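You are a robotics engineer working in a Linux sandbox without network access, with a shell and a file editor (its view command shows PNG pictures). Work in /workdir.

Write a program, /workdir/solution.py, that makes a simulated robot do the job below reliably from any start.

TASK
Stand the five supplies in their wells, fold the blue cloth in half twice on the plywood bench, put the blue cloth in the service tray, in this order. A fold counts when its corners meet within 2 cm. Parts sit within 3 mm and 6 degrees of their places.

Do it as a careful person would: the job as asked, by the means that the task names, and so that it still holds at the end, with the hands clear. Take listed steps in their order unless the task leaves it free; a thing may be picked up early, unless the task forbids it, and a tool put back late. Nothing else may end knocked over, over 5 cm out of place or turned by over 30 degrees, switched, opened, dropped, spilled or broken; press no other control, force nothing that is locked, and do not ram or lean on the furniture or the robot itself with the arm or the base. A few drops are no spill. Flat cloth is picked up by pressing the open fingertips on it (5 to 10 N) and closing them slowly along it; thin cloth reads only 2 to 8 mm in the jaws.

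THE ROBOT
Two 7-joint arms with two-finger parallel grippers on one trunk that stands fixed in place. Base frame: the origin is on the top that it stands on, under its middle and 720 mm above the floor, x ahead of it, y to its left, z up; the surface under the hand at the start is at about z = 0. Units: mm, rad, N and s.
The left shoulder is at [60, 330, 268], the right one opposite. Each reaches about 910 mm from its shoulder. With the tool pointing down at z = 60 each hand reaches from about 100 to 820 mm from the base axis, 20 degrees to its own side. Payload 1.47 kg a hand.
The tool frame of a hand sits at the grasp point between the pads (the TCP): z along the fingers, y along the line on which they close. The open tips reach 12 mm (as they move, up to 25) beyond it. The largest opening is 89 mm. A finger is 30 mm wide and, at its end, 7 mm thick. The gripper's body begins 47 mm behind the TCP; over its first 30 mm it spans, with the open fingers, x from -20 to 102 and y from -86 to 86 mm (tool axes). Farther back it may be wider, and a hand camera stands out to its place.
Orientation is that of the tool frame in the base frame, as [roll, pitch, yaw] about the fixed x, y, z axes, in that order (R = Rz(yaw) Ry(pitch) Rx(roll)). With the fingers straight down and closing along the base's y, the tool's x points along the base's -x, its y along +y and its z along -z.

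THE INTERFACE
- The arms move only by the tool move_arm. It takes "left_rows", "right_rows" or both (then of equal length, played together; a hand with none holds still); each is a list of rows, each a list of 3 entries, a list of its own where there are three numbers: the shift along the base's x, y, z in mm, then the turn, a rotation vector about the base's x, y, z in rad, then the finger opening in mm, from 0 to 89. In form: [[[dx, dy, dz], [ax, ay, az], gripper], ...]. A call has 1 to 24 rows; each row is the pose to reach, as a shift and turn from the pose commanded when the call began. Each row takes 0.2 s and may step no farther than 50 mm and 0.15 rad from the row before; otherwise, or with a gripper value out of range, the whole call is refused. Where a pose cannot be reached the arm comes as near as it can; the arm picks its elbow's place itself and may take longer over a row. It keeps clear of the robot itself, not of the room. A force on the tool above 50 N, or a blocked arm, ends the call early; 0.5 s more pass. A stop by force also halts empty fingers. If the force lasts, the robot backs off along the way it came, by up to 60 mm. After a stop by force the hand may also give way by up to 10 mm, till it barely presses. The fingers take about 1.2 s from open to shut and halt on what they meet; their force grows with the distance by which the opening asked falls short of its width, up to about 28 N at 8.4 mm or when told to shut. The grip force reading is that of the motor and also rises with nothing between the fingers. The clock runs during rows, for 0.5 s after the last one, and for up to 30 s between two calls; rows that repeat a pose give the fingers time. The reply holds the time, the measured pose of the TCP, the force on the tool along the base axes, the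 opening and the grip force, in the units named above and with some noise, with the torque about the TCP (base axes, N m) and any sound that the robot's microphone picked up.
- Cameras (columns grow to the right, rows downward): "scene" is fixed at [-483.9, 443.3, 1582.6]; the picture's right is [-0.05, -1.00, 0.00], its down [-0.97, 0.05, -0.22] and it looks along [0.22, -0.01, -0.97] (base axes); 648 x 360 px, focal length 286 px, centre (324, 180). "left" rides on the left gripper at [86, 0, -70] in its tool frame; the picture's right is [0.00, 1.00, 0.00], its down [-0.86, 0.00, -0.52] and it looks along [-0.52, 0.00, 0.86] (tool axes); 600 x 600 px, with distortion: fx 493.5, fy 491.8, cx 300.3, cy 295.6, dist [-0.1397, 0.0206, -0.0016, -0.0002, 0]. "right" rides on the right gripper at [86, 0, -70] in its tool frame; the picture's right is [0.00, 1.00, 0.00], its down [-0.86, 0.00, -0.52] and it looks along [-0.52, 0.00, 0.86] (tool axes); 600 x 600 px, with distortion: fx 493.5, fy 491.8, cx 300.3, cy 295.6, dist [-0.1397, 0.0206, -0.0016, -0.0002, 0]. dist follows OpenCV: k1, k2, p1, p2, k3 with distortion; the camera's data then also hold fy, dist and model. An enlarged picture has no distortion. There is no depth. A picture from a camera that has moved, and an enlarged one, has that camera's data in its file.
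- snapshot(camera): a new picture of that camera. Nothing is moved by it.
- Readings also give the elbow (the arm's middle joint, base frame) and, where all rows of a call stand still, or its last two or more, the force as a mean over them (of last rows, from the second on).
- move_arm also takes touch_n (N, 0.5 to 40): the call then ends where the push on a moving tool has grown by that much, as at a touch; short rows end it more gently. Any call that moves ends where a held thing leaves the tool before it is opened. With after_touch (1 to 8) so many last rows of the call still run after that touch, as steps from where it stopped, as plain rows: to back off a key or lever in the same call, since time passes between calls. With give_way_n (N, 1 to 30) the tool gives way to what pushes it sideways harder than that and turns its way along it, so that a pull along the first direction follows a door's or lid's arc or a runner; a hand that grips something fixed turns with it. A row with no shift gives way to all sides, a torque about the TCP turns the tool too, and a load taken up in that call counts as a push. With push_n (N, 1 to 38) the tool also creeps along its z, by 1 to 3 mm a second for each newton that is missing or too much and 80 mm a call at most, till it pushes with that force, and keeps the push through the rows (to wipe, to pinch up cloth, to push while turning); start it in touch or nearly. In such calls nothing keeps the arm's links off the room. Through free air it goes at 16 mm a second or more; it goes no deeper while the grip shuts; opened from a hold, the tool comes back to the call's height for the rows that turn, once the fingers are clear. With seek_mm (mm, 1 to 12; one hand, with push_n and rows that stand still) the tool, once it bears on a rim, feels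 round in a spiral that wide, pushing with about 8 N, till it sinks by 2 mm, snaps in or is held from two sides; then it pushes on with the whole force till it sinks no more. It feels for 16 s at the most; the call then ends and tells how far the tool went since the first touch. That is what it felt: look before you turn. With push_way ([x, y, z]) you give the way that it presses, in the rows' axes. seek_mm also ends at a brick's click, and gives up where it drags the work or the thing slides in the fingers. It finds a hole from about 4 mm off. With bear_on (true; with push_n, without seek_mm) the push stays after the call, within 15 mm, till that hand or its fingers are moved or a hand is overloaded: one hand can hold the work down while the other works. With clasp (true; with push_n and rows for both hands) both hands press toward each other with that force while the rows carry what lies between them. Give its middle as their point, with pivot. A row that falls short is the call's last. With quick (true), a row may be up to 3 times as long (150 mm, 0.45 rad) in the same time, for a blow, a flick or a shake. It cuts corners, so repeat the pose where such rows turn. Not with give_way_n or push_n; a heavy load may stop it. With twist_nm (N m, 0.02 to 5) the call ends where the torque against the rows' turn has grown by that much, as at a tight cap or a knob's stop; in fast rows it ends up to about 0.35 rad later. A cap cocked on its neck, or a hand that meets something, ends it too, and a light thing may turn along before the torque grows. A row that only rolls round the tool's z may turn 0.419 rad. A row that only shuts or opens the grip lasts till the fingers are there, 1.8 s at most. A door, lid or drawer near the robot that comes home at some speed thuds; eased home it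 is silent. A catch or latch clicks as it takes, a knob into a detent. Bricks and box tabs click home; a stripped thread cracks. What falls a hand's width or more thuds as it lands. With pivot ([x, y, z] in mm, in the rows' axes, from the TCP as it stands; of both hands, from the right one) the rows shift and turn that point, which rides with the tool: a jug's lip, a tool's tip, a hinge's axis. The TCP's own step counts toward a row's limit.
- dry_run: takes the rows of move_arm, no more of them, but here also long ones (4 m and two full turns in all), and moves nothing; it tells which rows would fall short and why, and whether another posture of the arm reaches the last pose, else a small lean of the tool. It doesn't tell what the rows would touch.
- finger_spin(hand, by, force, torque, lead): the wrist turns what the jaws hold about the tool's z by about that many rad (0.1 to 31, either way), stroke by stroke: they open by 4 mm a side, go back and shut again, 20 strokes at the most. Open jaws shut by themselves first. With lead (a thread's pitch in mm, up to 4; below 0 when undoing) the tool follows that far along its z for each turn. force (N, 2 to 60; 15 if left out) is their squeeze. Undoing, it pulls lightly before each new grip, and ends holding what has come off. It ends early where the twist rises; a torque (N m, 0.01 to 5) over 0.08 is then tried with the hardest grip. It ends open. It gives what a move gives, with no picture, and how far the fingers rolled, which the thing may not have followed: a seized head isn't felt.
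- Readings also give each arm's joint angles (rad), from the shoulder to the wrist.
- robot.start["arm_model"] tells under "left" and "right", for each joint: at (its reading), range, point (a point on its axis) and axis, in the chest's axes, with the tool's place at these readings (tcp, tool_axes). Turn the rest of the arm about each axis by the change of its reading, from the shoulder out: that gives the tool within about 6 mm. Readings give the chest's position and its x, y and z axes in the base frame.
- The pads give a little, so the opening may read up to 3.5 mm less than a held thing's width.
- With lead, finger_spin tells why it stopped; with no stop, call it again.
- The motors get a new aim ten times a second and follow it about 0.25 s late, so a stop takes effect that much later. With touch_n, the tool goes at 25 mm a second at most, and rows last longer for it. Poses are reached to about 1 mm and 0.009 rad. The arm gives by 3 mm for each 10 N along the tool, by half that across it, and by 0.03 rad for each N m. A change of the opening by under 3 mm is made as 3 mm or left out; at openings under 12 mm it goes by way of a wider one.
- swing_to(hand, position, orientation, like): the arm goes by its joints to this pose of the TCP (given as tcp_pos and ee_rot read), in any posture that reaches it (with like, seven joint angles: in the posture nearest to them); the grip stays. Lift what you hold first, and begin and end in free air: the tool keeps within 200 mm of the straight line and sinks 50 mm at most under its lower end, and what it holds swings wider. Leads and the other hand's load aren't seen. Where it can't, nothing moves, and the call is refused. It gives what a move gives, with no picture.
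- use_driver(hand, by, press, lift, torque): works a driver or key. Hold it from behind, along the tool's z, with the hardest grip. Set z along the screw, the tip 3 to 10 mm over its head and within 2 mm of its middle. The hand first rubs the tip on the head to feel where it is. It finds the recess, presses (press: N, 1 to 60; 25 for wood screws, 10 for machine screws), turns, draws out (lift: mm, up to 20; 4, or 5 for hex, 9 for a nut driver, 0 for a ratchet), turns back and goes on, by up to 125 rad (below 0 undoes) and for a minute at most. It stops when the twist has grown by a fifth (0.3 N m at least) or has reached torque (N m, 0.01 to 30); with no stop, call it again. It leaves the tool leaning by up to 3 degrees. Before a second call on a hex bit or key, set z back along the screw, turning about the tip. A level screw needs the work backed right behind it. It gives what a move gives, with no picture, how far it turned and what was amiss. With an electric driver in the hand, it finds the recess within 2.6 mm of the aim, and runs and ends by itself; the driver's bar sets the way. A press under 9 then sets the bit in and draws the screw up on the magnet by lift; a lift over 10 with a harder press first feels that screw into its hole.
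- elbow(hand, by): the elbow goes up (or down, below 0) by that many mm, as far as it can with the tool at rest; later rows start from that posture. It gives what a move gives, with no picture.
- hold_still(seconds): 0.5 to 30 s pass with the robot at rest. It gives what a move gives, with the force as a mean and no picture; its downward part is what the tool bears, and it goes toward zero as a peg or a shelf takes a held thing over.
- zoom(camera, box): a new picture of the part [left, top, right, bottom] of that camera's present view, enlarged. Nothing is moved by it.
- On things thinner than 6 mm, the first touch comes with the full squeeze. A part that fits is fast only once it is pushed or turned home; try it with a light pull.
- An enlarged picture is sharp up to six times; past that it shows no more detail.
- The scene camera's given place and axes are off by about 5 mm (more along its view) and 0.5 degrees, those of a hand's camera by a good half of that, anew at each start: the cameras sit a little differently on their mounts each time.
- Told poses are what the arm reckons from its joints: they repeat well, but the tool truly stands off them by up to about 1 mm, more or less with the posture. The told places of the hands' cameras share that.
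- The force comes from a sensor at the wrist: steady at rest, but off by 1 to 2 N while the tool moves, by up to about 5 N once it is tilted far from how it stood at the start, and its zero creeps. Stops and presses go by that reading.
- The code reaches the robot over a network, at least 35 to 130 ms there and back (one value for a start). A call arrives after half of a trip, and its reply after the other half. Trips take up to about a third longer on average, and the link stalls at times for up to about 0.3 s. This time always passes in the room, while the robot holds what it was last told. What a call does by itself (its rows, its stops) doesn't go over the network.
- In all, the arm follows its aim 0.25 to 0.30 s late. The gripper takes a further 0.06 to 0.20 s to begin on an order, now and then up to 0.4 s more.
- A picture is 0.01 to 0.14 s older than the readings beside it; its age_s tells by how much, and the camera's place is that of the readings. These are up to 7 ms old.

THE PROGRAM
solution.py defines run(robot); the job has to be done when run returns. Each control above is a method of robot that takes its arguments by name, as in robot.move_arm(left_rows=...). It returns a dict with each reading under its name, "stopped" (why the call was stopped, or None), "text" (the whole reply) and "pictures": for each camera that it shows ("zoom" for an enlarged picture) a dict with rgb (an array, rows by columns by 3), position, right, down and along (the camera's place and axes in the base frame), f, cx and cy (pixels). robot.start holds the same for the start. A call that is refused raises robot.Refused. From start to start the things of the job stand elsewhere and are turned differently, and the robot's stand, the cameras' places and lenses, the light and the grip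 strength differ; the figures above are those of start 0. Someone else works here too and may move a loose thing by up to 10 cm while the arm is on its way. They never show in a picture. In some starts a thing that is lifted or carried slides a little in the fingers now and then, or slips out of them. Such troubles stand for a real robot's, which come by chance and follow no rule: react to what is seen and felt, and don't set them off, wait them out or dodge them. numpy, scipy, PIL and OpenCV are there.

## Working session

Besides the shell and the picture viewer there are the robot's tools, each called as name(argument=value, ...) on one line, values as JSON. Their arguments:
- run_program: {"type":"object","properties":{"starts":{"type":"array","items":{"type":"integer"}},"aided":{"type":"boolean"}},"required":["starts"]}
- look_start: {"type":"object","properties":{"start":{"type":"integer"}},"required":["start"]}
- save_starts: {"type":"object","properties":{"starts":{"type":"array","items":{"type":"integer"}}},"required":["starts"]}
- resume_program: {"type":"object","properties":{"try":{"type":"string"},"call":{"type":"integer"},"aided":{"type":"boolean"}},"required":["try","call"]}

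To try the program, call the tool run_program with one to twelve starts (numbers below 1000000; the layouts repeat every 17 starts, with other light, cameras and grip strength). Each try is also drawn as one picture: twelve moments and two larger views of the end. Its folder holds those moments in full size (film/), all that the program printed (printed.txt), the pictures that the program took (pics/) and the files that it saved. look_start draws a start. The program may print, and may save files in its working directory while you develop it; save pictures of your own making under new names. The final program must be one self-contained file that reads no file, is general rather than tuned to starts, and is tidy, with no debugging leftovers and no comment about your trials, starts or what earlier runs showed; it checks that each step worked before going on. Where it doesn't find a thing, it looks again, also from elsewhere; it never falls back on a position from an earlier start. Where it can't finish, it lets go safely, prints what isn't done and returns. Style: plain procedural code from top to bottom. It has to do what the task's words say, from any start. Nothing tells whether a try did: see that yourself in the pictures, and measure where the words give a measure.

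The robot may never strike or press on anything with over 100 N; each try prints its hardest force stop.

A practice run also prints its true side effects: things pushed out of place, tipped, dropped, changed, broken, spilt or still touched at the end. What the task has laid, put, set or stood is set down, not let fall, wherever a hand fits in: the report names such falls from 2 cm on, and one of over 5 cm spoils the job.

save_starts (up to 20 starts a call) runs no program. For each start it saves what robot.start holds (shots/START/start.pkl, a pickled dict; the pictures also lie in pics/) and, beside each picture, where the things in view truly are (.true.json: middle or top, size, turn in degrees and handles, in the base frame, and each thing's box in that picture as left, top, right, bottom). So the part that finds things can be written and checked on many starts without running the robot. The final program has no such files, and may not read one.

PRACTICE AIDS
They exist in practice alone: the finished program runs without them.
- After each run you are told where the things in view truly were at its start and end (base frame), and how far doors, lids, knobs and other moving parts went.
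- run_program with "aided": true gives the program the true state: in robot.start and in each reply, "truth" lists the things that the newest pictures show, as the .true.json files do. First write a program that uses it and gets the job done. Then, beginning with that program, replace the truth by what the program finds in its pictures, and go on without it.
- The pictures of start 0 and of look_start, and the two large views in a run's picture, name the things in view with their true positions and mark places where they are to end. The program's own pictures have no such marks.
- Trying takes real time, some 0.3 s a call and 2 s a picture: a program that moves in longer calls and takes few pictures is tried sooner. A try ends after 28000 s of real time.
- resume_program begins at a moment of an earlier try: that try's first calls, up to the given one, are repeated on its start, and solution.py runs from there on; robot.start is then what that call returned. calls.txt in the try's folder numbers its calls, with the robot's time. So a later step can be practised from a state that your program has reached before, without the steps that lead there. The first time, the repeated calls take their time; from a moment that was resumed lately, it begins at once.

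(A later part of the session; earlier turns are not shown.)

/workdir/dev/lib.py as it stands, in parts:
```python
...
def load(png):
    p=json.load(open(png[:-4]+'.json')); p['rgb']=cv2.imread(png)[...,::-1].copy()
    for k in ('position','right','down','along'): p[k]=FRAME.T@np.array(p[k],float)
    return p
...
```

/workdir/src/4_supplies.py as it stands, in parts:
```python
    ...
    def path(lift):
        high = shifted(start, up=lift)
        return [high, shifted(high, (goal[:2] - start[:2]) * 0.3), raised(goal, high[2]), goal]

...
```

```bash
cd /workdir; cat src/6_cloth.py; cat dev/exp_cloth.py dev/exp_supplies.py dev/go.sh dev/p0.py dev/begin.py
```

```text
# ---------------------------------------------------------------- spreading the cloth

# What the jaws read at the least with a firm hold on the cloth, and with a hold on two layers.
FIRM, TWO_LAYERS = 1.75, 3.4


def pinch_pose(hand, at, ridge, width):
    """Open fingertips on the bench at a place, set to raise a ridge along a direction."""
    toward = unit(ridge) * np.sign(ridge @ (at - shoulder(hand)))
    p = leaning(hand, (*at, 0), [0, 0, tip_length(width)], heading(ridge), toward, 0, width)
    return shifted(p, toward * min(13, 60 * size(p[3:5])), -tip_height(p))


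def press(paths, push):
    """Goes through poses while pressing down; a hair's shift from row to row keeps each of them at its time."""
    move({hand: [shifted(p, U * 0.03 * k) for k, p in enumerate(path)] for hand, path in paths.items()}, push_n=push, push_way=[0, 0, -1])


def press_down(poses, push):
    """Sets the fingertips down and waits till they press."""
    move({hand: [shifted(p, up=45), shifted(p, up=7)] for hand, p in poses.items()}, step=30)
    press({hand: [pose(hand)] * 9 for hand in poses}, push)


def closing(width):
    return [*np.arange(width, 12, -3.5), *[0] * 6]


def note_hold(hand):
    S['hold'][hand] = np.array([-np.clip(axes(pose(hand))[2, 0] * 40, -12, 12), 0, 22])


def holds_cloth(hand):
    return S['grip'][hand] == 0 and opening(hand) > 1.1


def held_at(hand):
    p = pose(hand)
    return p[:3] + axes(p) @ S['hold'][hand]


def carrying(hand, at, z, yaw, least=0, toward=None):
    """The pose that has the pinched cloth at a place; the right wrist stays far enough out to keep its elbow off the wall."""
    inward = shoulder(hand) - at
    if hand == 'right' and size(inward) < 410:
        toward, least = inward, np.arcsin(min((410 - size(inward)) / 270, 0.7)) / DEG
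    return leaning(hand, (*at, z), S['hold'][hand], yaw, toward, least)


def move_pairs(pairs, step=38):
    return move({hand: [pair[hand] for pair in pairs] for hand in HANDS}, step=step) and all(map(holds_cloth, HANDS))


def let_go(hand, outward=np.zeros(2)):
    """Lowers what the hand has pinched, and opens while drawing off, so that neither finger drags the cloth."""
    p = shifted(pose(hand), up=min(0, 4 - tip_height(pose(hand))))
    steps = [(0, 0, 0), (14, 6, 0), (22, 10, 0), (32, 15, 0), (32, 15, 3), (32, 17, 15), (32, 19, 40), (32, 19, 110)]
    rows = [shifted(p, outward * by, up, width) for width, by, up in steps]
    if not move({hand: [shifted(p, up=max(0, 2 - tip_height(p))) for p in rows]}):
        move({hand: [shifted(pose(hand), grip=32), rows[-1]]})


def pinch(hand, p, push):
    """Presses the open fingertips on the cloth, closes them along it and lifts it a little."""
    travel(hand, shifted(p, up=110))
    press_down({hand: p}, push)
    press({hand: [shifted(pose(hand), grip=width) for width in closing(p[6])]}, push)
    note_hold(hand)
    move({hand: [shifted(pose(hand), up=14)] * 2})
    note('   note pinched', hand, p[6], opening(hand))  #DBG


def pinch_at(hand, at, along, width, push):
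    """Pinches up a ridge at a place, as nearly along a direction as the reach allows; False if the hold isn't firm."""
    outward = unit(at - shoulder(hand))
    for share in (0, 0.2, 0.5, 1, 3):
        ridge = unit(along + outward * np.sign(outward @ along) * share) * (1 if hand == 'right' else -1)
        p = pinch_pose(hand, at, ridge, width)
        if size(p[3:5]) < 42 * DEG:
            break
    pinch(hand, p, push)
    if opening(hand) < FIRM:
        let_go(hand)
    return holds_cloth(hand)


def take_tip(hand, tip, depth=30):
    place, inward, _ = tip
    return any(pinch_at(hand, place + inward * (depth + more), inward, 36, push) for more, push in ((0, 8), (8, 12), (14, 10)))


def take_top_layer(tip):
    """Takes only the uppermost layer near a square tip, by narrow pinches of the right hand beside its edges."""
    place, inward, _ = tip
    for side, distance, width in ((-1, 62, 20), (1, 62, 20), (0, 30, 20), (-1, 100, 24), (1, 100, 18)):
        if holds_cloth('right'):
            let_go('right')
        along = way(heading(inward) - side * 45 * DEG)
        if pinch_at('right', place + along * distance + across(along) * side * 21, along, width, 12) and opening('right') < TWO_LAYERS:
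            break
    return holds_cloth('right')


def raise_elbow():
    """Brings the right elbow back up where it has sunk toward the left arm."""
    p, elbow = pose('right'), S['frame'].T @ S['reply']['right_elbow']
    wrist = p[:2] - 247 * axes(p)[:2, 2]
    note('   note elbow', elbow, round((elbow[:2] - shoulder('right')) @ across(unit(wrist - shoulder('right')))))  #DBG
    if (elbow[:2] - shoulder('right')) @ across(unit(wrist - shoulder('right'))) > 70:
        S['reply'] = S['robot'].elbow(hand='right', by=200)
        log(S['reply'], ['right'], 'elbow'); note('   note elbow now', S['frame'].T @ S['reply']['right_elbow'])  #DBG


def put_aside():
    """Lays down in the middle of the free bench what the hands still hold, and opens them."""
    holder = max(HANDS, key=holds_cloth)
    for hand in HANDS:
        if S['grip'][hand] == 0 and not (hand == holder and holds_cloth(hand)):
            p = shifted(pose(hand), grip=36)
            move({hand: [p, raised(p, 200)]})
            park(hand)
    if holds_cloth(holder):
        spot = np.array([S['tray'][0], S['edge']]) + ((210, -130) if holder == 'left' else (300, -180))
        yaw = pose(holder)[5]
        move({holder: [carrying(holder, held_at(holder)[:2], 380, yaw), carrying(holder, spot + U * 50, 380, np.pi), carrying(holder, spot, 20, np.pi)]})
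        let_go(holder)


def park(hand):
    travel(hand, make_pose(hand, (150, 390, 330) if hand == 'left' else (720, -200, 330), np.pi, (12 * DEG, 0), 36))


def drag_out():
    """Hangs the held cloth over the front edge and drags it onto the bench; gives its trailing corner, or None."""
    start, along = np.array([max(S['tray'][0] + 155, 490), S['edge'] + 45]), way(-80 * DEG)
    here, yaw = held_at('right')[:2], pose('right')[5]
    move({'right': [carrying('right', here, 200, yaw), carrying('right', (here + start) / 2, 430, yaw)]})
    if opening('right') < FIRM:
        return None
    move({'right': [carrying('right', start, z, np.pi) for z in (480, 250, 70)] + [carrying('right', start + along * 380, 60, np.pi)]})
    target = start + along * 110
    for drawn in range(428, 580, 48):
        move({'right': [carrying('right', start + along * drawn, 45, np.pi)]})
        outline = see_cloth('left', (*(target - U * 50), 300), target, 'trail')
        if outline is not None and outline[:, 1].max() < S['edge'] - 8:
            raise_elbow()
            return min(tips_of(outline), key=lambda tip: tip[0] @ along + 100 * tip[2], default=None)
    return None


def lay_out_wide(first):
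    """Lifts the cloth with both hands and drags it down flat; the right hand lets go.

    Held across, it is laid forward as a triangle; held by one edge, it is drawn back over the bench's front edge.
    False if a hand loses it or can't go on."""
    tray_u, edge, start = S['tray'][0], S['edge'], held_at('left')[:2]
    line, yaws = held_at('right')[:2] - start, np.array([pose(hand)[5] for hand in HANDS])
    span = size(line) + (np.clip(400 - size(line), 0, 15) if first else -2)
    middle = np.array([tray_u + 165, edge - 130])

    def pair(left, z, angle, yaws=(np.pi, np.pi)):
        return {'left': carrying('left', left, z, yaws[0], 14), 'right': carrying('right', left + way(angle) * span, z, yaws[1])}
    if not move_pairs([pair(start + (middle - start) * s, z, heading(line) * (1 - s) - 25 * DEG * s, yaws + (np.pi - yaws) * s)
                       for s, z in ((0, 100), (0.33, 230), (0.66, 330), (1, 380))], 45):
        return False
    note('   note span', round(size(line)), round(span), opening('left'), opening('right'))  #DBG
    raise_elbow()
    if first or span > 335:
        end, ahead, ends = np.array([max(tray_u + 190, 510), edge - 25]), way(68 * DEG), (158 * DEG, 158 * DEG)
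        laid = move_pairs([pair(end - ahead * s, z, -22 * DEG, ends) for s, z in ((350, 310), (345, 275), (220, 205), (60, 45), (0, 8))])
    else:
        ahead, ends = -V, (215 * DEG, 145 * DEG)
        laid = (move_pairs([pair(np.array([tray_u + min(190, 485 - span), edge + 40]), z, 0) for z in (380, 200, 55)], 45)
                and move_pairs([pair(S['work'] + [205, -back], z, 0, ends) for back, z in ((140, 50), (320, 45), (305, 8))]))
    if laid:
        let_go('right', ahead)
    return laid


def next_tip(outline):
    """The tip that is most likely the next corner, anticlockwise, after the one in the left hand."""
    hold = held_at('left')[:2]
    tips = [tip for tip in tips_of(outline) if size(tip[0] - hold) > 200 and 330 < size(tip[0] - shoulder('right')) < 850]
    ring = [tip for tip in tips if 262 < size(tip[0] - hold) < 340]
    next_ones = [tip for tip in ring if across(tip[0] - hold) @ (outline.mean(0) - hold) > 0]
    return min(next_ones or ring or tips, key=lambda tip: tip[2], default=None)


def view_of_bench(tag='bench'):
    return look_at_cloth(S['tray'] + [365, 55], 590, tag)


def handy_tips(outline):
    return sorted(tips_of(outline), key=lambda tip: not 400 < size(tip[0] - shoulder('right')) < 760)


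def tumble(tip):
    """Lifts the cloth by one layer and lays it in a loose heap, so that no layers lie together any more."""
    if take_top_layer(tip):
        put_aside()


def shake_out(outline):
    """Finds a corner of the cloth by dragging it, then the next one by laying it out, and spreads it by these two."""
    corner = drag_out() if any(take_tip('right', tip) for tip in handy_tips(outline)[:2]) else None
    if corner is not None and take_tip('left', corner):
        for lay in range(3):
            if not lay_out_wide(lay == 0):
                break
            outline = view_of_bench('wide')
            tip = None if outline is None or lay == 2 or lies_spread(outline, 70) else next_tip(outline)
            if tip is None or not take_tip('right', tip, 38) or opening('right') > TWO_LAYERS and not take_top_layer(tip):
                return let_go('left')
    put_aside()


def smooth_corner(corner, inward):
    """Strokes a corner that stands up outward with the shut fingers, and presses it flat."""
    yaw = heading(across(inward) * -np.sign(across(inward)[0]))

    def at(inside, z):
        p = leaning('right', (*(corner + inward * inside), 0), [0, 0, tip_length(0)], yaw, grip=0)
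        return shifted(p, up=z - tip_height(p))
    travel('right', at(65, 80))
    move({'right': [at(65, 5), at(12, 4.5)]}, step=10)
    press({'right': [pose('right')] * 7}, 8)
    move({'right': [shifted(pose('right'), up=60)]})

def run(robot):
    begin(robot, P['cap'])
    try:
        true_calibration()
        corners = fold_first()
        corners = None if corners is None else fold_second(corners)
        print('stowed', corners is not None and stow(corners))
    except Late:
        print('late')


def run(robot):
    S.update({'robot': robot, 'reply': robot.start, 'frame': np.eye(3), 'hold': {}, 'camera error': {}, 'grip': dict.fromkeys(HANDS, 89.)})
    overview = find_tray()
    travel('left', make_pose('left', (100, 330, 330), np.pi))
    calibrate('right', [(200, 260, 450, 250), (120, 100, 280, 350), (200, 200, 280, 180), (50, 110, 280, 110)])
    travel('right', make_pose('right', (720, -230, 330), np.pi))
    calibrate('left', [(0, 60, 250, 100), (0, 106, 240, 270), (0, 180, 200, 270)], [overview])
    print('left', stand_supplies(), round(S['reply']['time']), S['tries'].values())
#!/bin/bash
# go.sh 'python statements changing P'
cd /workdir; (cat /tmp/p0.py; echo "$1") > /tmp/p.py; ./build.sh /tmp/p.py dev/begin.py ${2:-dev/exp_f1.py}
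P = {'landing': ((90, 104, 15), (55, 69, 8), (20, 36, 0), (-8, 12, 0), (-8, 7, 0)), 'offset': 9, 'lay': ((200, 152), (160, 122), (70, 57), (10, 17), (0, 7)),
     'fourth': ((38, 4), (44, 4), (38, 5))}
P.update(second=((30,3),(30,4),(42,3)), side=0, way=[[(0.25,80,0)],[(0.5,138,0)],[(0.68,104,10)],[(0.8,69,10)],[(0.93,36,10)],[(1.0,14,10),(1.0,10,10)]])
P.update(step=30, hang=[[(-60,150,0)],[(-130,290,0),(-130,340,0)],[(60,340,0),(60,340,0),(60,340,0)],[(40,315,0),(-20,275,0)],[(-120,210,0)],[(-228,135,22)]], landing2=((90,104,15),(55,69,8),(20,36,0),(-2,14,0),(-2,9,0)))
P.update(width=40, inside=14, push=8, napkin=[[(0,10,60,0,0)],[(0,30,130,-10,0)],[(0,55,200,-25,0)],[(0,70,260,-40,0),(110,70,260,-40,0),(110,70,260,-40,0)],[(100,70,215,-40,0),(50,70,170,-40,0)],[(-60,70,60,-30,0),(-110,70,14,-10,0),(-125,70,7,0,0)]])
P.update(off=0, off2=0, again=36)
P.update(lift=[(0,0,16,90,0),(0,10,60,90,0),(0,30,130,90,-10),(0,55,200,90,-25),(0,70,260,90,-35)], drag=[(0,260,175,-35),(0,50,175,-35),(-120,45,160,-20),(-275,30,135,0),(-286,7,135,0)])
STEEP = dict(lift=[(0,0,16,90,0),(0,-5,50,90,-12),(-10,-20,110,90,-35),(-25,-45,180,90,-55),(-35,-60,260,90,-60)], drag=[(0,260,175,-60),(0,70,175,-50),(-120,50,165,-30),(-275,30,135,0),(-286,7,135,0)])


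class Late(Exception): pass
def begin(robot, cap=1e9):
    S.update({'camera error': {}}, robot=robot, reply=robot.start, truth=robot.start.get('truth'), frame=Rot.from_euler('z', -45 * DEG).as_matrix(), hold={},
             grip={h: (89. if robot.start[h + '_gripper_width'] > 85 else 0. if robot.start[h + '_gripper_width'] < 10 else robot.start[h + '_gripper_width']) for h in HANDS})
    take_picture('scene')
    top = [t for t in S['truth'] + (robot.start.get('truth') or []) if t['name'] == 'service tray' and 'top' in t]
    S['tray'] = (np.array(top[0]['top']) @ S['frame'])[:2] - [0, 34] if top else (np.array(truth('service tray')['centre']) @ S['frame'])[:2]
    S['row'] = np.array([S['tray'][0] + 2, S['tray'][1] - 122, 0])
    S['cap'] = cap
_take = take_picture
def take_picture(hand):
    if S['reply']['time'] > S.get('cap', 1e9): raise Late()
    return _take(hand)
def true_calibration(hand='right'):
    """camera error from the true boxes is not known: use the wells, as the real program does"""
    travel('left', make_pose('left', (100, 330, 330), np.pi))
    calibrate('right', [(200, 260, 450, 250), (120, 100, 280, 350), (200, 200, 280, 180), (50, 110, 280, 110)])
def side_view():
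    if P.get('watch'):
        at = held_at('right')
        travel('left', camera_pose('left', np.array([at[0] - 330, at[1] + 60, 200]), [at[0], at[1], 150], 180 * DEG))
        keep('hang', picture=take_picture('left'))
        park('left')
    return True
```

```bash
cd /workdir; cat src/2_tray.py src/3_see_supplies.py src/4_supplies.py
```

```text
# ---------------------------------------------------------------- the tray and its wells

# Diameter, height, diameter of the cap, colours of body and cap, and the well's place along the row.
SUPPLIES = {
    'contact spray can': (38, 100, 35.4, 'red', 'red', 94.5),
    'flux bottle': (32, 70, 17.4, 'yellow', 'dark', 44.5),
    'solder tube': (24, 70, 22.0, 'green', 'dark', 0.5),
    'glue tube': (20, 60, 18.4, 'orange', 'dark', -39.5),
    'paste jar': (44, 48, 40.6, 'cream', 'dark', -91.5)}
WELL_AT = np.array([supply[5] for supply in SUPPLIES.values()])
RIM_RADIUS = np.array([supply[0] / 2 + 4.8 for supply in SUPPLIES.values()])
RIM_Z, FLOOR_Z, WALL_Z, MAT_Z = 24, 4, 30, 12
TRAY_HALF, COMPARTMENT_HALF = np.array([122, 156]), 117


def rim_scores(top):
    """For each well, how much the surroundings of each pixel look like its bright rim."""
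    bright = np.log(cv2.GaussianBlur(top.max(2), (0, 0), 0.7) + 20)
    ridges = cv2.morphologyEx(bright, cv2.MORPH_TOPHAT, disc(9)).clip(0, 0.3)
    r = np.hypot(*np.mgrid[-34:35, -34:35])
    scores = []
    for radius in RIM_RADIUS - 1.8:
        on, off = abs(r - radius) < 1.6, abs(abs(r - radius) - 4.5) < 1.5
        scores.append(cv2.filter2D(ridges, -1, on / on.sum() - off / off.sum()))
    return scores


def rough_wells(picture, low, high):
    """The centres of the row of wells to a millimetre or two, or None."""
    scores = rim_scores(top_view(picture, low, high, RIM_Z))
    ends = []
    for score in (scores[0], scores[-1]):
        rows, columns = np.nonzero((score == cv2.dilate(score, disc(9))) & (score > 0.02))
        ends.append(np.column_stack([columns, rows])[np.argsort(-score[rows, columns])[:60]])
    scores = [cv2.dilate(score, disc(5)) for score in scores]
    shares = (WELL_AT[:, None] - WELL_AT[0]) / (WELL_AT[-1] - WELL_AT[0])
    rows = [a + (b - a) * shares for a in ends[0] for b in ends[1] if abs(size(b - a) - np.ptp(WELL_AT)) < 9]
    totals = [sum(score[round(y), round(x)] for score, (x, y) in zip(scores, row)) for row in rows]
    note('   row score', max(totals, default=0))  #DBG
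    return rows[np.argmax(totals)] + low if rows and max(totals) > 0.5 else None


def rim_centre(picture, centre, radius):
    """The centre of a well from the outer edge of its rim, or None where too little of that is seen."""
    rays = way(np.arange(0, 360, 6) * DEG).T
    for reach in (2.6, 1.6):
        steps = np.arange(-reach, reach + 0.01, 0.1)
        inner, outer = [colours_at(picture, np.dstack([centre + rays[:, None] * (radius + steps + d)[:, None],
                                                       np.full((len(rays), len(steps)), RIM_Z)])) for d in (-0.6, 0.6)]
        contrast = cv2.GaussianBlur(np.linalg.norm(outer - inner, axis=2), (7, 1), 0)
        edge = steps[contrast.argmax(1)]
        fit = least_squares(lambda x: np.r_[rays @ x[:2] + x[2] - edge, x[2]], np.zeros(3), loss='cauchy', f_scale=0.2)
        centre = centre + fit.x[:2]
    return centre if np.mean((abs(fit.fun[:-1]) < 0.4) & (contrast.max(1) > 12)) > 0.7 else None


def wells_in(picture, low, high):
    """The centres of the wells that a picture shows well, by their number."""
    rough = rough_wells(picture, low, high)
    centres = [] if rough is None else [rim_centre(picture, *well) for well in zip(rough, RIM_RADIUS)]
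    return {k: centre for k, centre in enumerate(centres) if centre is not None}


def row_of(place):
    """The centres of the wells for a place [u, v, turn] of the row."""
    return place[:2] + np.outer(WELL_AT, way(place[2]))


def place_of(wells):
    """The place of the row that fits the centres of two or more wells."""
    numbers, centres = list(wells), np.array(list(wells.values()))
    along = unit((WELL_AT[numbers] - WELL_AT[numbers].mean()) @ centres)
    return np.array([*(centres.mean(0) - along * WELL_AT[numbers].mean()), heading(along)])


def set_row(place):
    S['row'], S['tray'] = place, place[:2] + across(way(place[2])) * 122 - way(place[2]) * 2


def find_tray():
    """Looks for the wells and sets the bench frame by their row; gives the picture that showed them."""
    for at in ((240, -40), (330, -220), (380, 60), (200, 150)):
        outward = heading(np.subtract(at, shoulder('left')))
        travel('left', camera_pose('left', np.array([*at, 560.]), [*at, 0], outward + 210 * DEG))
        picture = take_picture('left')
        wells = wells_in(picture, np.subtract(at, 420), np.add(at, 420))
        if len(wells) >= 3:
            place = place_of(wells)
            S['frame'] = Rot.from_euler('z', place[2]).as_matrix()
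            set_row(np.array([*(place[:2] @ S['frame'][:2, :2]), 0]))
            picture = in_frame(picture, S['frame'])
            S['grey'] = np.median(top_view(picture, S['tray'] - [90, 50], S['tray'] + [90, 120], FLOOR_Z), (0, 1))
            return picture
    return None


def camera_error(pictures):
    """The error of a camera's told place, and the row's place, from views of the wells from several sides."""
    seen = [(picture, k, project(picture, [*centre, RIM_Z])) for picture in pictures
            for k, centre in wells_in(picture, np.round(S['row'][:2]) - 170, np.round(S['row'][:2]) + 170).items()]

    def misfit(x):
        wells = np.column_stack([row_of(x[6:]), np.full(5, RIM_Z)])
        errors = [(project(corrected(picture, x[:6]), wells[k]) - pixel) * size(picture['position'] - wells[k]) / picture['f']
                  for picture, k, pixel in seen]
        return np.r_[np.ravel(errors) / 0.8, x[:3] / 2.5, x[3:6] / 0.004]
    fit = least_squares(misfit, np.r_[np.zeros(6), S['row']], x_scale='jac', loss='soft_l1', f_scale=2)
    note('   camera', len(seen), np.round(fit.x[:3], 1).tolist(), np.round(fit.x[3:6] / DEG, 2).tolist(), np.round(fit.x[6:] * [1, 1, 1 / DEG], 2).tolist(), round(np.std(fit.fun[:-6]) * 0.8, 2))  #DBG
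    return fit.x[:6], fit.x[6:], len(seen)


def calibrate(hand, views, pictures=()):
    """Finds how a hand's camera truly sits; each view is the camera's offset from the row, its height and a yaw."""
    pictures, middle = list(pictures), S['row'][:2]
    for u, v, z, yaw in views:
        travel(hand, camera_pose(hand, np.array([*(middle + [u, v]), z]), [*middle, RIM_Z], yaw * DEG))
        pictures.append(take_picture(hand))
        keep('cal', picture=pictures[-1], hand=hand, pose=pose(hand))  #DBG
    S['camera error'][hand], place, count = camera_error(pictures)
    if hand == 'left':
        set_row(place)
    return count >= 8


# ---------------------------------------------------------------- seeing the supplies
# A supply's place is [u, v, z of its middle, tilt of its cap toward u, toward v].

# Logarithms of red and of blue over green, against the tray's grey, and how far each may stray.
COLOURS = {
    'red': (0.85, -0.15, 0.35, 0.17), 'yellow': (0.15, -1.2, 0.15, 0.42), 'green': (-0.6, -0.6, 0.2, 0.2),
    'orange': (0.55, -0.78, 0.17, 0.26), 'cream': (0.05, -0.18, 0.1, 0.14), 'dark': (0.04, -0.02, 0.1, 0.1)}


def with_tones(picture):
    """The picture with maps of how much each pixel has of each colour, and of where the fingers leave it clear."""
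    logs = np.log((cv2.GaussianBlur(picture['rgb'].astype(np.float32), (0, 0), 0.6) + 4) / (S['grey'] + 4)).astype(np.float32)
    a, b, light = logs[..., 0] - logs[..., 1], logs[..., 2] - logs[..., 1], logs.max(2)
    tones = {name: np.exp(-0.5 * (((a - c[0]) / c[2])**2 + ((b - c[1]) / c[3])**2)) for name, c in COLOURS.items()}
    tones['cream'] *= np.clip(light * 2.5 + 2.2, 0, 1)
    tones['dark'] *= np.clip(0.6 - light * 2, 0, 1)
    y, x = np.indices(light.shape)
    clear = ~((y > picture['cy'] + 85) & (abs(x - picture['cx']) > 160))
    return dict(picture, logs=logs, tones=tones, clear=clear.astype(np.float32))


def standing(name, at, rest=FLOOR_Z):
    return np.array([at[0], at[1], rest + SUPPLIES[name][1] / 2, 0, 0])


def lying(name, at, direction, rest=FLOOR_Z):
    return np.array([at[0], at[1], rest + SUPPLIES[name][0] / 2, *(unit(direction) * np.pi / 2)])


def stands(place):
    return size(place[3:]) < np.pi / 4


def foot_and_axis(name, places):
    """The middle of a supply's bottom and the direction from there to its cap, for one place or many."""
    tilt = np.linalg.norm(places[..., 3:], axis=-1, keepdims=True)
    axis = np.concatenate([places[..., 3:] * np.sinc(tilt / np.pi), np.cos(tilt)], -1)
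    return places[..., :3] - axis * SUPPLIES[name][1] / 2, axis


def half_height(name, places):
    tilt = np.linalg.norm(places[..., 3:], axis=-1)
    return (SUPPLIES[name][1] * abs(np.cos(tilt)) + SUPPLIES[name][0] * np.sin(tilt)) / 2


def both_ways(name, place):
    """A place and, for a lying supply, the one with its ends swapped about its label."""
    shift = foot_and_axis(name, place)[1] * SUPPLIES[name][1] * 0.07
    return [place] if stands(place) else [place, np.array([*(place[:3] + shift * [1, 1, 0]), *-place[3:]])]


def likeness(picture, name, places, blur):
    """How well a picture shows a supply at each of many places: by its colours and, with a blur, its edges."""
    diameter, height, cap_diameter, body, cap, _ = SUPPLIES[name]
    foot, axis = foot_and_axis(name, places)
    sight = picture['position'] - foot - axis * height * 0.7
    sight /= np.linalg.norm(sight, axis=1, keepdims=True)
    facing = np.sum(sight * axis, 1, keepdims=True)
    side = np.sqrt(1.0001 - facing**2)
    near = (sight - axis * facing) / side
    aside = np.cross(axis, near)

    def pixels(level, width, angle):
        level, width, angle = [np.ravel(x)[:, None] for x in np.broadcast_arrays(level, width, angle)]
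        return project(picture, foot[:, None] + axis[:, None] * level * height
                       + (near[:, None] * np.cos(angle) + aside[:, None] * np.sin(angle)) * width / 2)

    def mean(values, at):
        clear = sample(picture['clear'], at)
        return np.mean(values * clear + 0.25 * (1 - clear), 1, keepdims=True)

    def colour(tone, *points):
        at = pixels(*points)
        return mean(sample(picture['tones'][tone], at), at)

    def edge(level, width, angle, step):
        at = pixels(level, width, angle)
        along = pixels(np.add(level, step[0]), width, np.add(angle, step[1])) - at
        normal = along[..., ::-1] * [1, -1] * blur / (np.linalg.norm(along, axis=2, keepdims=True) + 1e-9)
        contrast = np.linalg.norm(sample(picture['logs'], at + normal) - sample(picture['logs'], at - normal), axis=2)
        return mean(contrast / (contrast + 0.3), at)

    fan = np.linspace(-0.7, 0.7, 3 if blur else 1) if blur else 0
    around, top = np.arange(8) * np.pi / 4, np.clip(facing, 0, 1)
    parts = [(side * 1.5, colour(body, [[0.12], [0.28]], diameter, fan)), (side, colour('cream', [[0.45], [0.62]], diameter, fan)),
             (side * 0.5, colour(cap, 0.9, cap_diameter, fan)), (top, colour(cap, 1, cap_diameter * 0.65, around[::1 if blur else 4]))]
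    if blur:
        front, flanks = np.linspace(-1.2, 1.2, 7), [-np.pi / 2, np.pi / 2]
        parts += [(side * 1.5, edge(np.linspace(0.06, 0.74, 7)[:, None], diameter, flanks, (0.01, 0))),
                  (side * 0.5, edge([[0.85], [0.94]], cap_diameter, flanks, (0.01, 0))),
                  (side * 1.5, edge([[0.38], [0.69]], diameter, front, (0, 0.02))),
                  (0.7, edge(0.785, cap_diameter, front, (0, 0.02))),
                  (0.7, edge(1, cap_diameter - 1.5, front, (0, 0.02))),
                  (top * 1.5, edge(1, cap_diameter - 1.5, front + np.pi, (0, 0.02)))]
    missing = side * np.clip(1 - np.minimum(parts[0][1], parts[1][1]) / 0.3, 0, 1)
    return (sum(weight * value for weight, value in parts) / sum(weight for weight, _ in parts) * (1 - 0.5 * missing))[:, 0]


def agreement(pictures, name, places, blur):
    """The likeness in the two pictures that show each place best."""
    return np.sort([likeness(picture, name, places, blur) for picture in pictures], 0)[-2:].mean(0)


def refine(pictures, name, places, stages, free=False):
    """Climbs from several places to the best fit; each stage is a step in millimetres and a blur in pixels.

    The supply slides and turns on what it rests on; if free, it also rises and tilts."""
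    moves = np.stack(np.meshgrid(*[[0, -1, 1]] * (5 if free else 3)), -1).reshape(3**(5 if free else 3), -1)
    places = np.array(places)
    for step, blur in stages:
        if free:
            tried = places[:, None] + moves * step * [1, 1, 1, 0.035, 0.035]
        else:
            tilt = (places[:, 3:4] + 1j * places[:, 4:]) * np.exp(0.035j * step * moves[:, 2])
            tried = np.dstack([places[:, None, :3] + moves * [step, step, 0], tilt.real, tilt.imag])
        scores = agreement(pictures, name, tried.reshape(-1, 5), blur).reshape(len(places), -1)
        scores -= abs(tried[..., 2] - half_height(name, tried) - WALL_Z / 2) > WALL_Z / 2 + 4
        order = np.argsort(-scores.max(1))[:max(3, len(places) * 2 // 3)]
        places, best = tried[order, scores.argmax(1)[order]], scores.max()
    return places[0], best


def search(pictures, name):
    """A supply's likeliest place on the bench, and how well it fits there."""
    low, high, starts = (-220, -140), S['tray'] + [250, 270], []
    for step, shapes in ((5, [standing(name, (0, 0))]), (8, [lying(name, (0, 0), way(k * np.pi / 8)) for k in range(16)])):
        grid = np.stack(np.meshgrid(np.arange(low[0], high[0], step), np.arange(low[1], high[1], step), 2, 0, 0), -1).reshape(-1, 5)
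        grid = grid[np.linalg.norm(grid, axis=1) > MAST_RADIUS]
        scores = np.concatenate([agreement(pictures, name, grid + shape, 0) for shape in shapes])
        places = np.vstack([grid + shape for shape in shapes])[np.argsort(-scores)[:1500]]
        scores = agreement(pictures, name, places, 4)
        for _ in range(4):
            place = places[np.argmax(scores)]
            scores[np.linalg.norm(places[:, :2] - place[:2], axis=1) < 12] = 0
            in_tray = np.all(abs(place[:2] - S['tray']) < TRAY_HALF)
            for rest in [FLOOR_Z] if in_tray else [0, MAT_Z]:
                starts += both_ways(name, place + [0, 0, rest - FLOOR_Z - 2, 0, 0])
    stages = [(3, 3)] * 3 + [(1.5, 2)] * 3 + [(0.7, 1.2)] * 3
    flat, score = refine(pictures, name, starts, stages)
    if score < 0.62:
        tilted, better = refine(pictures, name, [flat] + starts, [(4, 4)] * 3 + stages, True)
        if better > score + 0.08:
            return tilted, better
    return flat, score


def survey(names, turn):
    """Looks over the bench from four sides, a little differently each turn; gives the places of the named supplies."""
    tray, pictures = S['tray'], []
    for at, target in (((110, 430, 400), (90, 150)), ((230, 160, 500), (90, 160)),
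                       ((*(tray + [90, 60]), 380), tray - [110, 0]), ((*(tray + [10, 250]), 380), tray)):
        at = np.add(at, [*way(turn * 2.1) * 40 * min(turn, 1), 0])
        travel('left', camera_pose('left', at, [*target, 0], heading(target - at[:2])))
        pictures.append(with_tones(take_picture('left')))
< truncated lines 281-295 >
... + [(0.4, 1.3)] * 3)
    note('   close', name, found, round(score, 2), true_place(name))  #DBG
    return found if score > 0.42 and size(found[:2] - place[:2]) < 7 and size(found[3:] - place[3:]) < 0.4 else None


# ---------------------------------------------------------------- handling the supplies (left hand)

def top_of(name, place):
    return place[2] + half_height(name, place)


def well_of(name):
    return row_of(S['row'])[list(SUPPLIES).index(name)]


def is_in_well(name, place):
    return size(place[3:]) < 0.12 and size(place[:3] - standing(name, well_of(name))[:3]) < 6


def compartment():
    return S['tray'] + across(way(S['row'][2])) * 34


def squared(axis):
    """The nearest upright or level direction."""
    return UP if axis[2] > np.cos(np.pi / 4) else unit(axis * [1, 1, 0])


def grasp_pose(name, place, yaw, lean, along=0):
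    """Open fingers round the top of a standing supply, or round a lying one at a distance from its middle."""
    diameter, height = SUPPLIES[name][:2]
    foot, axis = foot_and_axis(name, place)
    level = height - min(height - 35, 21) if stands(place) else height * 0.45 + along
    R = turning(squared(axis), axis) @ axes([0, 0, 0, *lean, yaw])
    p = backed_off(pose_with('left', foot + axis * level, R, diameter), tip_length(diameter) - 12)
    return shifted(p, up=max(0, place[2] - half_height(name, place) + 2.5 - tip_height(p)), grip=diameter + 18)


def clearance(p, others, load=()):
    """How far the fingers, the gripper's body and points of its load stay from the tray's walls and the other supplies."""
    fingers = [[x, side * (p[6] / 2 + y), z] for x in (-15, 0, 15) for side in (-1, 1) for y, z in ((0, 24), (7, 24), (11, 0), (20, -25))]
    body = [[x, y, -47] for x in (-37, 0, 37) for y in (-75, -50, -25, 0, 25, 50, 75)] + [[70, 0, -47], [102, 0, -47]]
    points = p[:3] + np.array([*fingers, *body, *load]) @ axes(p).T
    inside = abs(p[:2] - compartment()).max() < COMPARTMENT_HALF
    aside = COMPARTMENT_HALF - abs(points[:, :2] - compartment()).max(1) if inside else (abs(points[:, :2] - S['tray']) - TRAY_HALF).max(1)
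    gaps = [np.maximum(aside, points[:, 2] - np.where(inside | (points[:, 1] > S['row'][1] + 30), WALL_Z, RIM_Z))]
    for name, place in others.items():
        foot, axis = foot_and_axis(name, place)
        level = (points - foot) @ axis
        out = np.linalg.norm(points - foot - np.outer(level, axis), axis=1) - SUPPLIES[name][0] / 2
        gaps.append(np.max([out, -level, level - SUPPLIES[name][1]], 0))
    return min(np.min(gaps), 18)


def choose_grasp(name, place, grips, others):
    """Brings the hand near a supply for the plainest grip (yaw, lean, distance from the middle) that is clear and in reach.

    Each further try at a supply favours another yaw and strays more from the plainest grip."""
    tries = S['tries'][name]
    favoured = heading(place[:2] - shoulder('left')) + np.pi + (0, -0.8, 0.8, -1.4, 1.4)[tries % 5]
    poses = [grasp_pose(name, place, *grip) for grip in grips]
    gaps = [clearance(p, others) for p in poses]
    costs = [abs(p[5] - favoured) + 3 * size(p[3:5]) + max(grip[2] / 40, -grip[2] / 15) - min(gap, 12) / 3 + np.random.rand() * tries / 3
             for p, grip, gap in zip(poses, grips, gaps)]
    for k in np.argsort(costs)[:150]:
        if gaps[k] < -3 or 'no clear posture' in rehearse('left', [poses[k]]):
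            continue
        approach = [backed_off(poses[k], distance) for distance in (100, 100, 75, 48, *range(44, -5, -4))]
        if swing('left', raised(approach[0], 200)) and reachable('left', approach) and move({'left': approach[:2]}):
            return grips[k]
    return None


def holds(name):
    return -5 < opening('left') - SUPPLIES[name][0] < 3


def release(name):
    p = shifted(pose('left'), grip=min(SUPPLIES[name][0] + 14, 89))
    move({'left': [p]})
    move({'left': [backed_off(p, 45), raised(backed_off(p, 60), 150)]}, step=30)


def pick_up(name, place, grips, others):
    """Takes hold of a supply, and takes note of how it sits in the fingers."""
    grip = choose_grasp(name, place, grips, others)
    seen = None if grip is None else look_closely(name, place)
    if seen is None:
        return False
    turn = 0 if stands(place) else heading(seen[3:]) - heading(place[3:])
    p = grasp_pose(name, seen, grip[0] + turn, size(grip[1]) * way(heading(grip[1]) + turn), grip[2])
    move({'left': [backed_off(p, 48)]})
    move({'left': [backed_off(p, 12), p]}, step=5, touch_n=5)
    reached, (foot, axis) = pose('left'), foot_and_axis(name, seen)
    S['foot'], S['axis'] = (foot - reached[:3]) @ axes(reached), axis @ axes(reached)
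    if size(reached[:3] - p[:3]) < 9:
        move({'left': [shifted(reached, grip=SUPPLIES[name][0] - 12)]})
        if holds(name):
            return True
    release(name)
    return False


def held_axis():
    return axes(pose('left')) @ S['axis']


def held_pose(foot, axis, turn=0):
    """The pose that tips the held supply's axis into a direction, turns it about the vertical and has its bottom at a place."""
    R = Rot.from_euler('z', turn).as_matrix() @ turning(held_axis(), axis) @ axes(pose('left'))
    return pose_with('left', foot - R @ S['foot'], R)


def lower(by, force=4):
    """Lowers the left hand till it touches something; False if the arm can't go that way."""
    move({'left': [shifted(pose('left'), up=-by)]}, step=2.5, touch_n=force)
    return 'short by' not in S['reply']['text']


def set_down(name):
    """Lowers the held supply till it rests, moving toward the tray's middle if the arm can't; then lets go."""
    for _ in range(3):
        p = pose('left')
        if not holds(name) or lower(p[2] + axes(p)[2] @ S['foot'] + 2):
            break
        p = shifted(pose('left'), up=15)
        move({'left': [p, shifted(p, unit(compartment() - p[:2]) * 40)]})
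    release(name)


def carry(name, goal, others, onward=()):
    """Carries the held supply, no higher than its way needs, to a pose from which the onward ones are in reach."""
    (diameter, height), start = SUPPLIES[name][:2], pose('left')
    rim = np.column_stack([way(np.arange(8) * np.pi / 4).T * diameter / 2, np.zeros(8)]) @ turning(UP, S['axis']).T
    load = np.vstack([S['foot'] + S['axis'] * level + rim for level in np.linspace(0, height, 5)])

    def path(lift):
        high = shifted(start, up=lift)
        return [high, shifted(high, (goal[:2] - start[:2]) * 0.3), raised(goal, high[2]), goal]

    def room(lift):
        return min(clearance(p, others, load) for a, b in zip(path(lift), path(lift)[1:3]) for p in np.linspace(a, b, 16))
    high, *rest = path(max(range(30, 160, 10), key=lambda lift: room(lift) - lift / 25))
    move({'left': [shifted(start, up=12), high]}, step=25)
    if holds(name) and not reachable('left', [*np.linspace(rest[0], rest[1], 12), goal, *onward]):
        move({'left': [shifted(high, up=50)]}, step=25)
        if not holds(name) or not swing('left', raised(goal, high[2] + 50)):
            return False
        rest = [goal]
    return holds(name) and move({'left': rest}, step=25) and holds(name)


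def free_lane(others):
    """The place in the compartment where a lying supply has the most room to be taken at a slant."""
    def room(spot):
        lane = np.linspace(spot - V * 50, spot + V * 130, 10)
        return min([np.linalg.norm(lane - place[:2], axis=1).min() for place in others.values() if place[1] > S['row'][1] + 20] + [90])
    return max((compartment() + [u, -30] for u in (0, -50, 50)), key=room)


def roll_aside(name, place, others):
    """Rolls a lying supply a little away from what it lies against, by three light strokes of the shut fingers."""
    def room(side):
        return clearance(grasp_pose(name, place + [*side * 27, 0, 0, 0], heading(place[3:]), (0, 0)), others) + side @ unit(compartment() - place[:2])
    side = max((across(unit(place[3:])) * sign for sign in (1, -1)), key=room)
    for yaw in heading(place[3:]) + np.array([0, np.pi]):
        above = make_pose('left', (*(place[:2] - side * 3), top_of(name, place) + tip_length(0) + 8), yaw, grip=0)
        if move({'left': [shifted(pose('left'), grip=0)]}) and swing('left', raised(above, 200)) and reachable('left', [above]):
            for stroke in range(3):
                move({'left': [shifted(above, side * 9 * stroke)] * 2})
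                lower(16, 1.5)
                p = pose('left')
                move({'left': [p, p, p, shifted(p, side * 18)]}, step=3, push_n=4)
                move({'left': [shifted(pose('left'), up=12)]})
            move({'left': [raised(pose('left'), 150)]})
            break
    return None


def lay_in_tray(name, place, others):
    """Moves a lying supply to the compartment, its cap toward the front; gives the place where it was left, or None."""
    (diameter, height), along = SUPPLIES[name][:2], unit(place[3:])
    grips = [(heading(along) + turn, (along * a + across(along) * b) * DEG, s)
             for turn in (0, np.pi) for a in (0, -15, 15, -30, 30) for b in (0, -14, 14) for s in np.array([0, 0.2, -0.2, -0.33]) * height]
    if max(clearance(grasp_pose(name, place, *grip), others) for grip in grips) < -1 or S['tries'][name] % 6 == 5:
        return roll_aside(name, place, others)
    if not pick_up(name, place, grips, others):
        return None
    spot, axis = free_lane(others), squared(held_axis())
    for direction in (V, unit(axis[:2])):
        goal = held_pose((*(spot - direction * height / 2), FLOOR_Z + diameter / 2 + 16), axis, heading(direction) - heading(axis))
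        if 'no clear posture' not in rehearse('left', [raised(goal, 130)]):
            break
    carried = carry(name, goal, others)
    set_down(name)
    return lying(name, spot, direction) if carried else None


def slanted_grip(place):
    return heading(place[3:]), unit(place[3:]) * -54 * DEG, 0


def can_be_stood_up(name, place, others):
    return (np.all(abs(place[:2] - compartment() + V * 30) < [70, 30]) and size(place[3:] - V * np.pi / 2) < 0.6
            and clearance(grasp_pose(name, place, *slanted_grip(place)), others) > 2)


def stand_up(name, place, others):
    """Takes a supply that lies in the compartment at a slant and tips it upright; gives the place where it was left, or None."""
    if not pick_up(name, place, [slanted_grip(place)], others):
        return None
    spot = np.array([place[0], compartment()[1] + 55])
    path = [shifted(pose('left'), up=45), held_pose((*spot, 60), UP), held_pose((*spot, FLOOR_Z + 16), UP)]
    carried = move({'left': path}, step=30) and holds(name)
    set_down(name)
    return standing(name, spot) if carried else None


def well_grip(name):
    """The yaw and slant that keep the hand off the right arm's pedestal at a well, and that well within reach."""
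    well = well_of(name)
    if size(well - shoulder('right')) < 205:
        return 212 * DEG, 8 * DEG
    return np.pi, -size(leaning('left', (*well, SUPPLIES[name][1] + 40), [0, 0, 12], np.pi, U)[3:5])


def put_in_well(name, place, others):
    """Takes a standing supply and lowers it into its well; gives the place where it was left, or None."""
    well, (yaw, slant) = well_of(name), well_grip(name)
    if not pick_up(name, place, [(angle, way(angle) * slant, 0) for angle in np.arange(0, 360, 12) * DEG], others):
        return None
    hover = held_pose((*well, RIM_Z + 14), UP, yaw - pose('left')[5])
    seat, before = shifted(hover, up=FLOOR_Z - RIM_Z - 14), shifted(hover, V * 65, 10)
    if not carry(name, before, others, [hover, seat]):
        set_down(name)
        return None
    if move({'left': [hover, hover]}, step=5, touch_n=6) and lower(hover[2] - seat[2] + 4, 6):
        gap = pose('left')[2] - seat[2]
        note('   gap', round(gap, 1))  #DBG
        if gap > 5 and holds(name):
            move({'left': [pose('left')] * 3}, push_n=10, seek_mm=6, push_way=[0, 0, -1])
            note('   gap after seek', round(pose('left')[2] - seat[2], 1))  #DBG
        if pose('left')[2] - seat[2] < max(7, gap - 14) or not holds(name):
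            release(name)
            return standing(name, well)
    spot, p = free_lane(others) + V * 50, raised(pose('left'), hover[2] + 15)
    move({'left': [p]})
    move({'left': [shifted(p, spot - p[:2])]}, step=30)
    set_down(name)
    return None


def check_wells(names):
    """Looks at the row of wells and takes note of where it is now; gives those of the names that stand in their wells."""
    middle = S['row'][:2]
    travel('left', camera_pose('left', np.array([*(middle + V * 130), 290]), [*middle, RIM_Z], 270 * DEG))
    picture = take_picture('left')
    keep('wells', picture=picture, grey=S['grey'])  #DBG
    centres = wells_in(picture, np.round(middle) - 230, np.round(middle) + 230)
    if len(centres) > 1:
        set_row(place_of(centres))
    picture, stages = with_tones(picture), [(2.5, 5)] * 2 + [(1.2, 3)] * 2 + [(0.4, 1.3)] * 3
    fits = {name: refine([picture], name, [standing(name, well_of(name))], stages) for name in names}
    note('   wells', list(centres), S['row'] * [1, 1, 1 / DEG], [(name[:4], round(size(place[:2] - well_of(name)), 1), round(score, 2)) for name, (place, score) in fits.items()])  #DBG
    return [name for name, (place, score) in fits.items() if score > 0.42 and is_in_well(name, place)]


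def urgency(name, place):
    """Standing supplies go first, the tallest before the others; then those that lie in the tray."""
    return top_of(name, place) + 100 * stands(place) + 50 * np.all(abs(place[:2] - S['tray']) < TRAY_HALF)


def stand_supplies():
    """Brings every supply to its well; gives the names of those that aren't there."""
    done, places, surveys, S['tries'] = [], {}, 0, dict.fromkeys(SUPPLIES, 0)
    for _ in range(80):
        if len(done) == len(SUPPLIES) or surveys > 20:
            break
        waiting = [name for name in places if name not in done]
        if not waiting:
            places = {name: standing(name, well_of(name)) for name in done}
            places.update(survey([name for name in SUPPLIES if name not in done], surveys))
            done = [name for name in places if is_in_well(name, places[name])]
            surveys += 1
            continue
        name = max(waiting, key=lambda n: urgency(n, places[n]) - 200 * (S['tries'][n] // 3))
        place = places.pop(name)
        note('== ', name, place, round(S['reply']['time']))  #DBG
        step = put_in_well if stands(place) else stand_up if can_be_stood_up(name, place, places) else lay_in_tray
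        place = step(name, place, places)
        S['tries'][name] += place is None or step is lay_in_tray
        if place is None:
            places = {}
        elif is_in_well(name, place):
            seen = check_wells(done + [name])
            places = {**places, name: place} if len(seen) > len(done) else {}
            done = seen
        else:
            places[name] = place
    return [name for name in SUPPLIES if name not in done]
```

```bash
cd /workdir; python3 dev/mm.py 4 0 /tmp/m.png 'runs/107_*/K*tray.jpg' 2>&1 | tail -3; cat dev/mm.py; ls runs/107_start76 runs/107_start76/*/ | head -80
```

```text
    cols=int(sys.argv[1]); half=int(sys.argv[2]); out=int(sys.argv[3]); ims=[]
                                                      ~~~^^^^^^^^^^^^^
ValueError: invalid literal for int() with base 10: '/tmp/m.png'
import cv2,sys,glob,numpy as np,os
# mm.py cols cx cy half pattern... : crop of top views centred on the cloth
cols=int(sys.argv[1]); half=int(sys.argv[2]); out=int(sys.argv[3]); ims=[]
for pat in sys.argv[4:]:
  for f in sorted(glob.glob('runs/'+pat)):
    im=cv2.imread(f); m=(im.min(2)>250); ys,xs=np.nonzero(m)
    cx,cy=((xs.min()+xs.max())//2,(ys.min()+ys.max())//2) if len(xs) else (300,400)
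    im=cv2.copyMakeBorder(im,half,half,half,half,0)[cy:cy+2*half,cx:cx+2*half]
    im=cv2.resize(im,(out,out),interpolation=cv2.INTER_AREA if out<2*half else cv2.INTER_CUBIC)
    cv2.putText(im,f.split('/')[1].replace('_start','/')+' '+os.path.basename(f)[:-4],(3,13),0,0.45,(0,255,255),1); ims.append(im)
while len(ims)%cols: ims.append(ims[0]*0)
cv2.imwrite('/tmp/m.png',np.vstack([np.hstack(ims[i:i+cols]) for i in range(0,len(ims),cols)]))
runs/107_start76:
K01_cal.pkl
K02_cal.pkl
K03_cal.pkl
K04_cal.pkl
K05_bench.pkl
K05_bench.png
K06_trail.pkl
K06_trail.png
K07_trail.pkl
K07_trail.png
K08_wide.pkl
K08_wide.png
K09_wide.pkl
K09_wide.png
K10_bench.pkl
K10_bench.png
K11_bare_left.jpg
K11_bare_left.pkl
K12_bare_right.jpg
K12_bare_right.pkl
K13_ahead_left.jpg
K13_ahead_left.pkl
K14_ahead_right.jpg
K14_ahead_right.pkl
K15_bench.pkl
K15_bench.png
K16_bare_left.jpg
K16_bare_left.pkl
K17_bare_right.jpg
K17_bare_right.pkl
K18_ahead_left.jpg
K18_ahead_left.pkl
K19_ahead_right.jpg
K19_ahead_right.pkl
K20_land55_left.pkl
K21_land55_right.pkl
K22_land20_left.pkl
K23_land20_right.pkl
K24_strip.pkl
K24_strip.png
K25_turned.pkl
K25_turned.png
K26_down.pkl
K27_lift.pkl
K28_square.pkl
K28_square.png
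K29_near.pkl
K29_near.png
K30_ready.pkl
K30_ready.png
K31_tray.jpg
K31_tray.pkl
calls.txt
film
film.png
log.txt
pics
printed.txt
solution.py

runs/107_start76/film/:
00_0s.png
01_22s.png
02_44s.png
03_80s.png
04_101s.png
05_131s.png
06_159s.png
07_206s.png
08_237s.png
09_267s.png
10_310s.png
11_349s.png

runs/107_start76/pics/:
000_left.json
000_left.png
000_right.json
000_right.png
```

```bash
cd /workdir; cat > dev/raw.py <<'E'
import cv2,sys,glob,numpy as np,os,pickle
# raw.py cols size pattern...
cols=int(sys.argv[1]); out=int(sys.argv[2]); ims=[]
for pat in sys.argv[3:]:
  for f in sorted(glob.glob('runs/'+pat)):
    im=cv2.imread(f) if not f.endswith('pkl') else np.ascontiguousarray(pickle.load(open(f,'rb'))['picture']['rgb'][...,::-1])
    im=cv2.resize(im,(out,out*im.shape[0]//im.shape[1]),interpolation=cv2.INTER_AREA)
    cv2.putText(im,f.split('/')[1].replace('_start','/')+' '+os.path.basename(f)[:-4],(3,13),0,0.45,(0,255,255),1); ims.append(im)
while len(ims)%cols: ims.append(ims[0]*0)
cv2.imwrite('/tmp/m.png',np.vstack([np.hstack(ims[i:i+cols]) for i in range(0,len(ims),cols)]))
E
python3 dev/raw.py 4 400 '107_*/K*tray.jpg'; for s in 67 68 70 72 73 75 76 83; do grep "CLOTH tray" runs/107_start$s/log.txt; python3 - <<E
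import pickle,glob
d=pickle.load(open(glob.glob('runs/107_start$s/K*tray.pkl')[0],'rb')); print(d['tray'])
E
done
```

```text
   CLOTH tray 299 [[437, 140, 20], [438, 148, 30], [437, 150, 25], [437, 148, 22]] [13, 5, 3, 9, 11, 8] 0.24 55.0
[319.6122651 120.1492783]
   CLOTH tray 289 [[487, 128, 25], [486, 136, 30], [487, 139, 31], [487, 136, 27]] [10, 3, 5, 9, 13, 3] 0.24 61.0
[369.81684656 119.44217152]
   CLOTH tray 303 [[437, 133, 23], [424, 144, 28], [438, 149, 23], [437, 139, 25]] [18, 16, 11, 6, 16, 15] 0.25 56.0
[319.6122651 120.1492783]
   CLOTH tray 310 [[486, 134, 21], [487, 144, 30], [486, 150, 27], [486, 144, 24]] [13, 7, 6, 10, 17, 6] 0.24 56.0
[370.52395334 120.1492783 ]
   CLOTH tray 299 [[432, 169, 5], [437, 147, 25], [436, 167, 10], [435, 168, 8]] [30, 25, 2, 4, 6, 27] 0.25 43.0
[319.6122651 120.1492783]
   CLOTH tray 369 [[437, 136, 27], [435, 149, 28], [437, 157, 25], [437, 141, 29]] [14, 9, 16, 6, 21, 8] 0.25 55.0
[319.6122651 120.1492783]
   CLOTH tray 349 [[487, 115, 36], [487, 122, 39], [485, 120, 40], [487, 108, 33]] [8, 3, 14, 8, 7, 15] 0.24 61.0
[370.52395334 120.1492783 ]
   CLOTH tray 317 [[437, 190, 27], [413, 192, 25], [438, 203, 32], [437, 195, 27]] [24, 28, 9, 6, 14, 24] 0.24 55.0
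[320.31937188 170.35385976]
```

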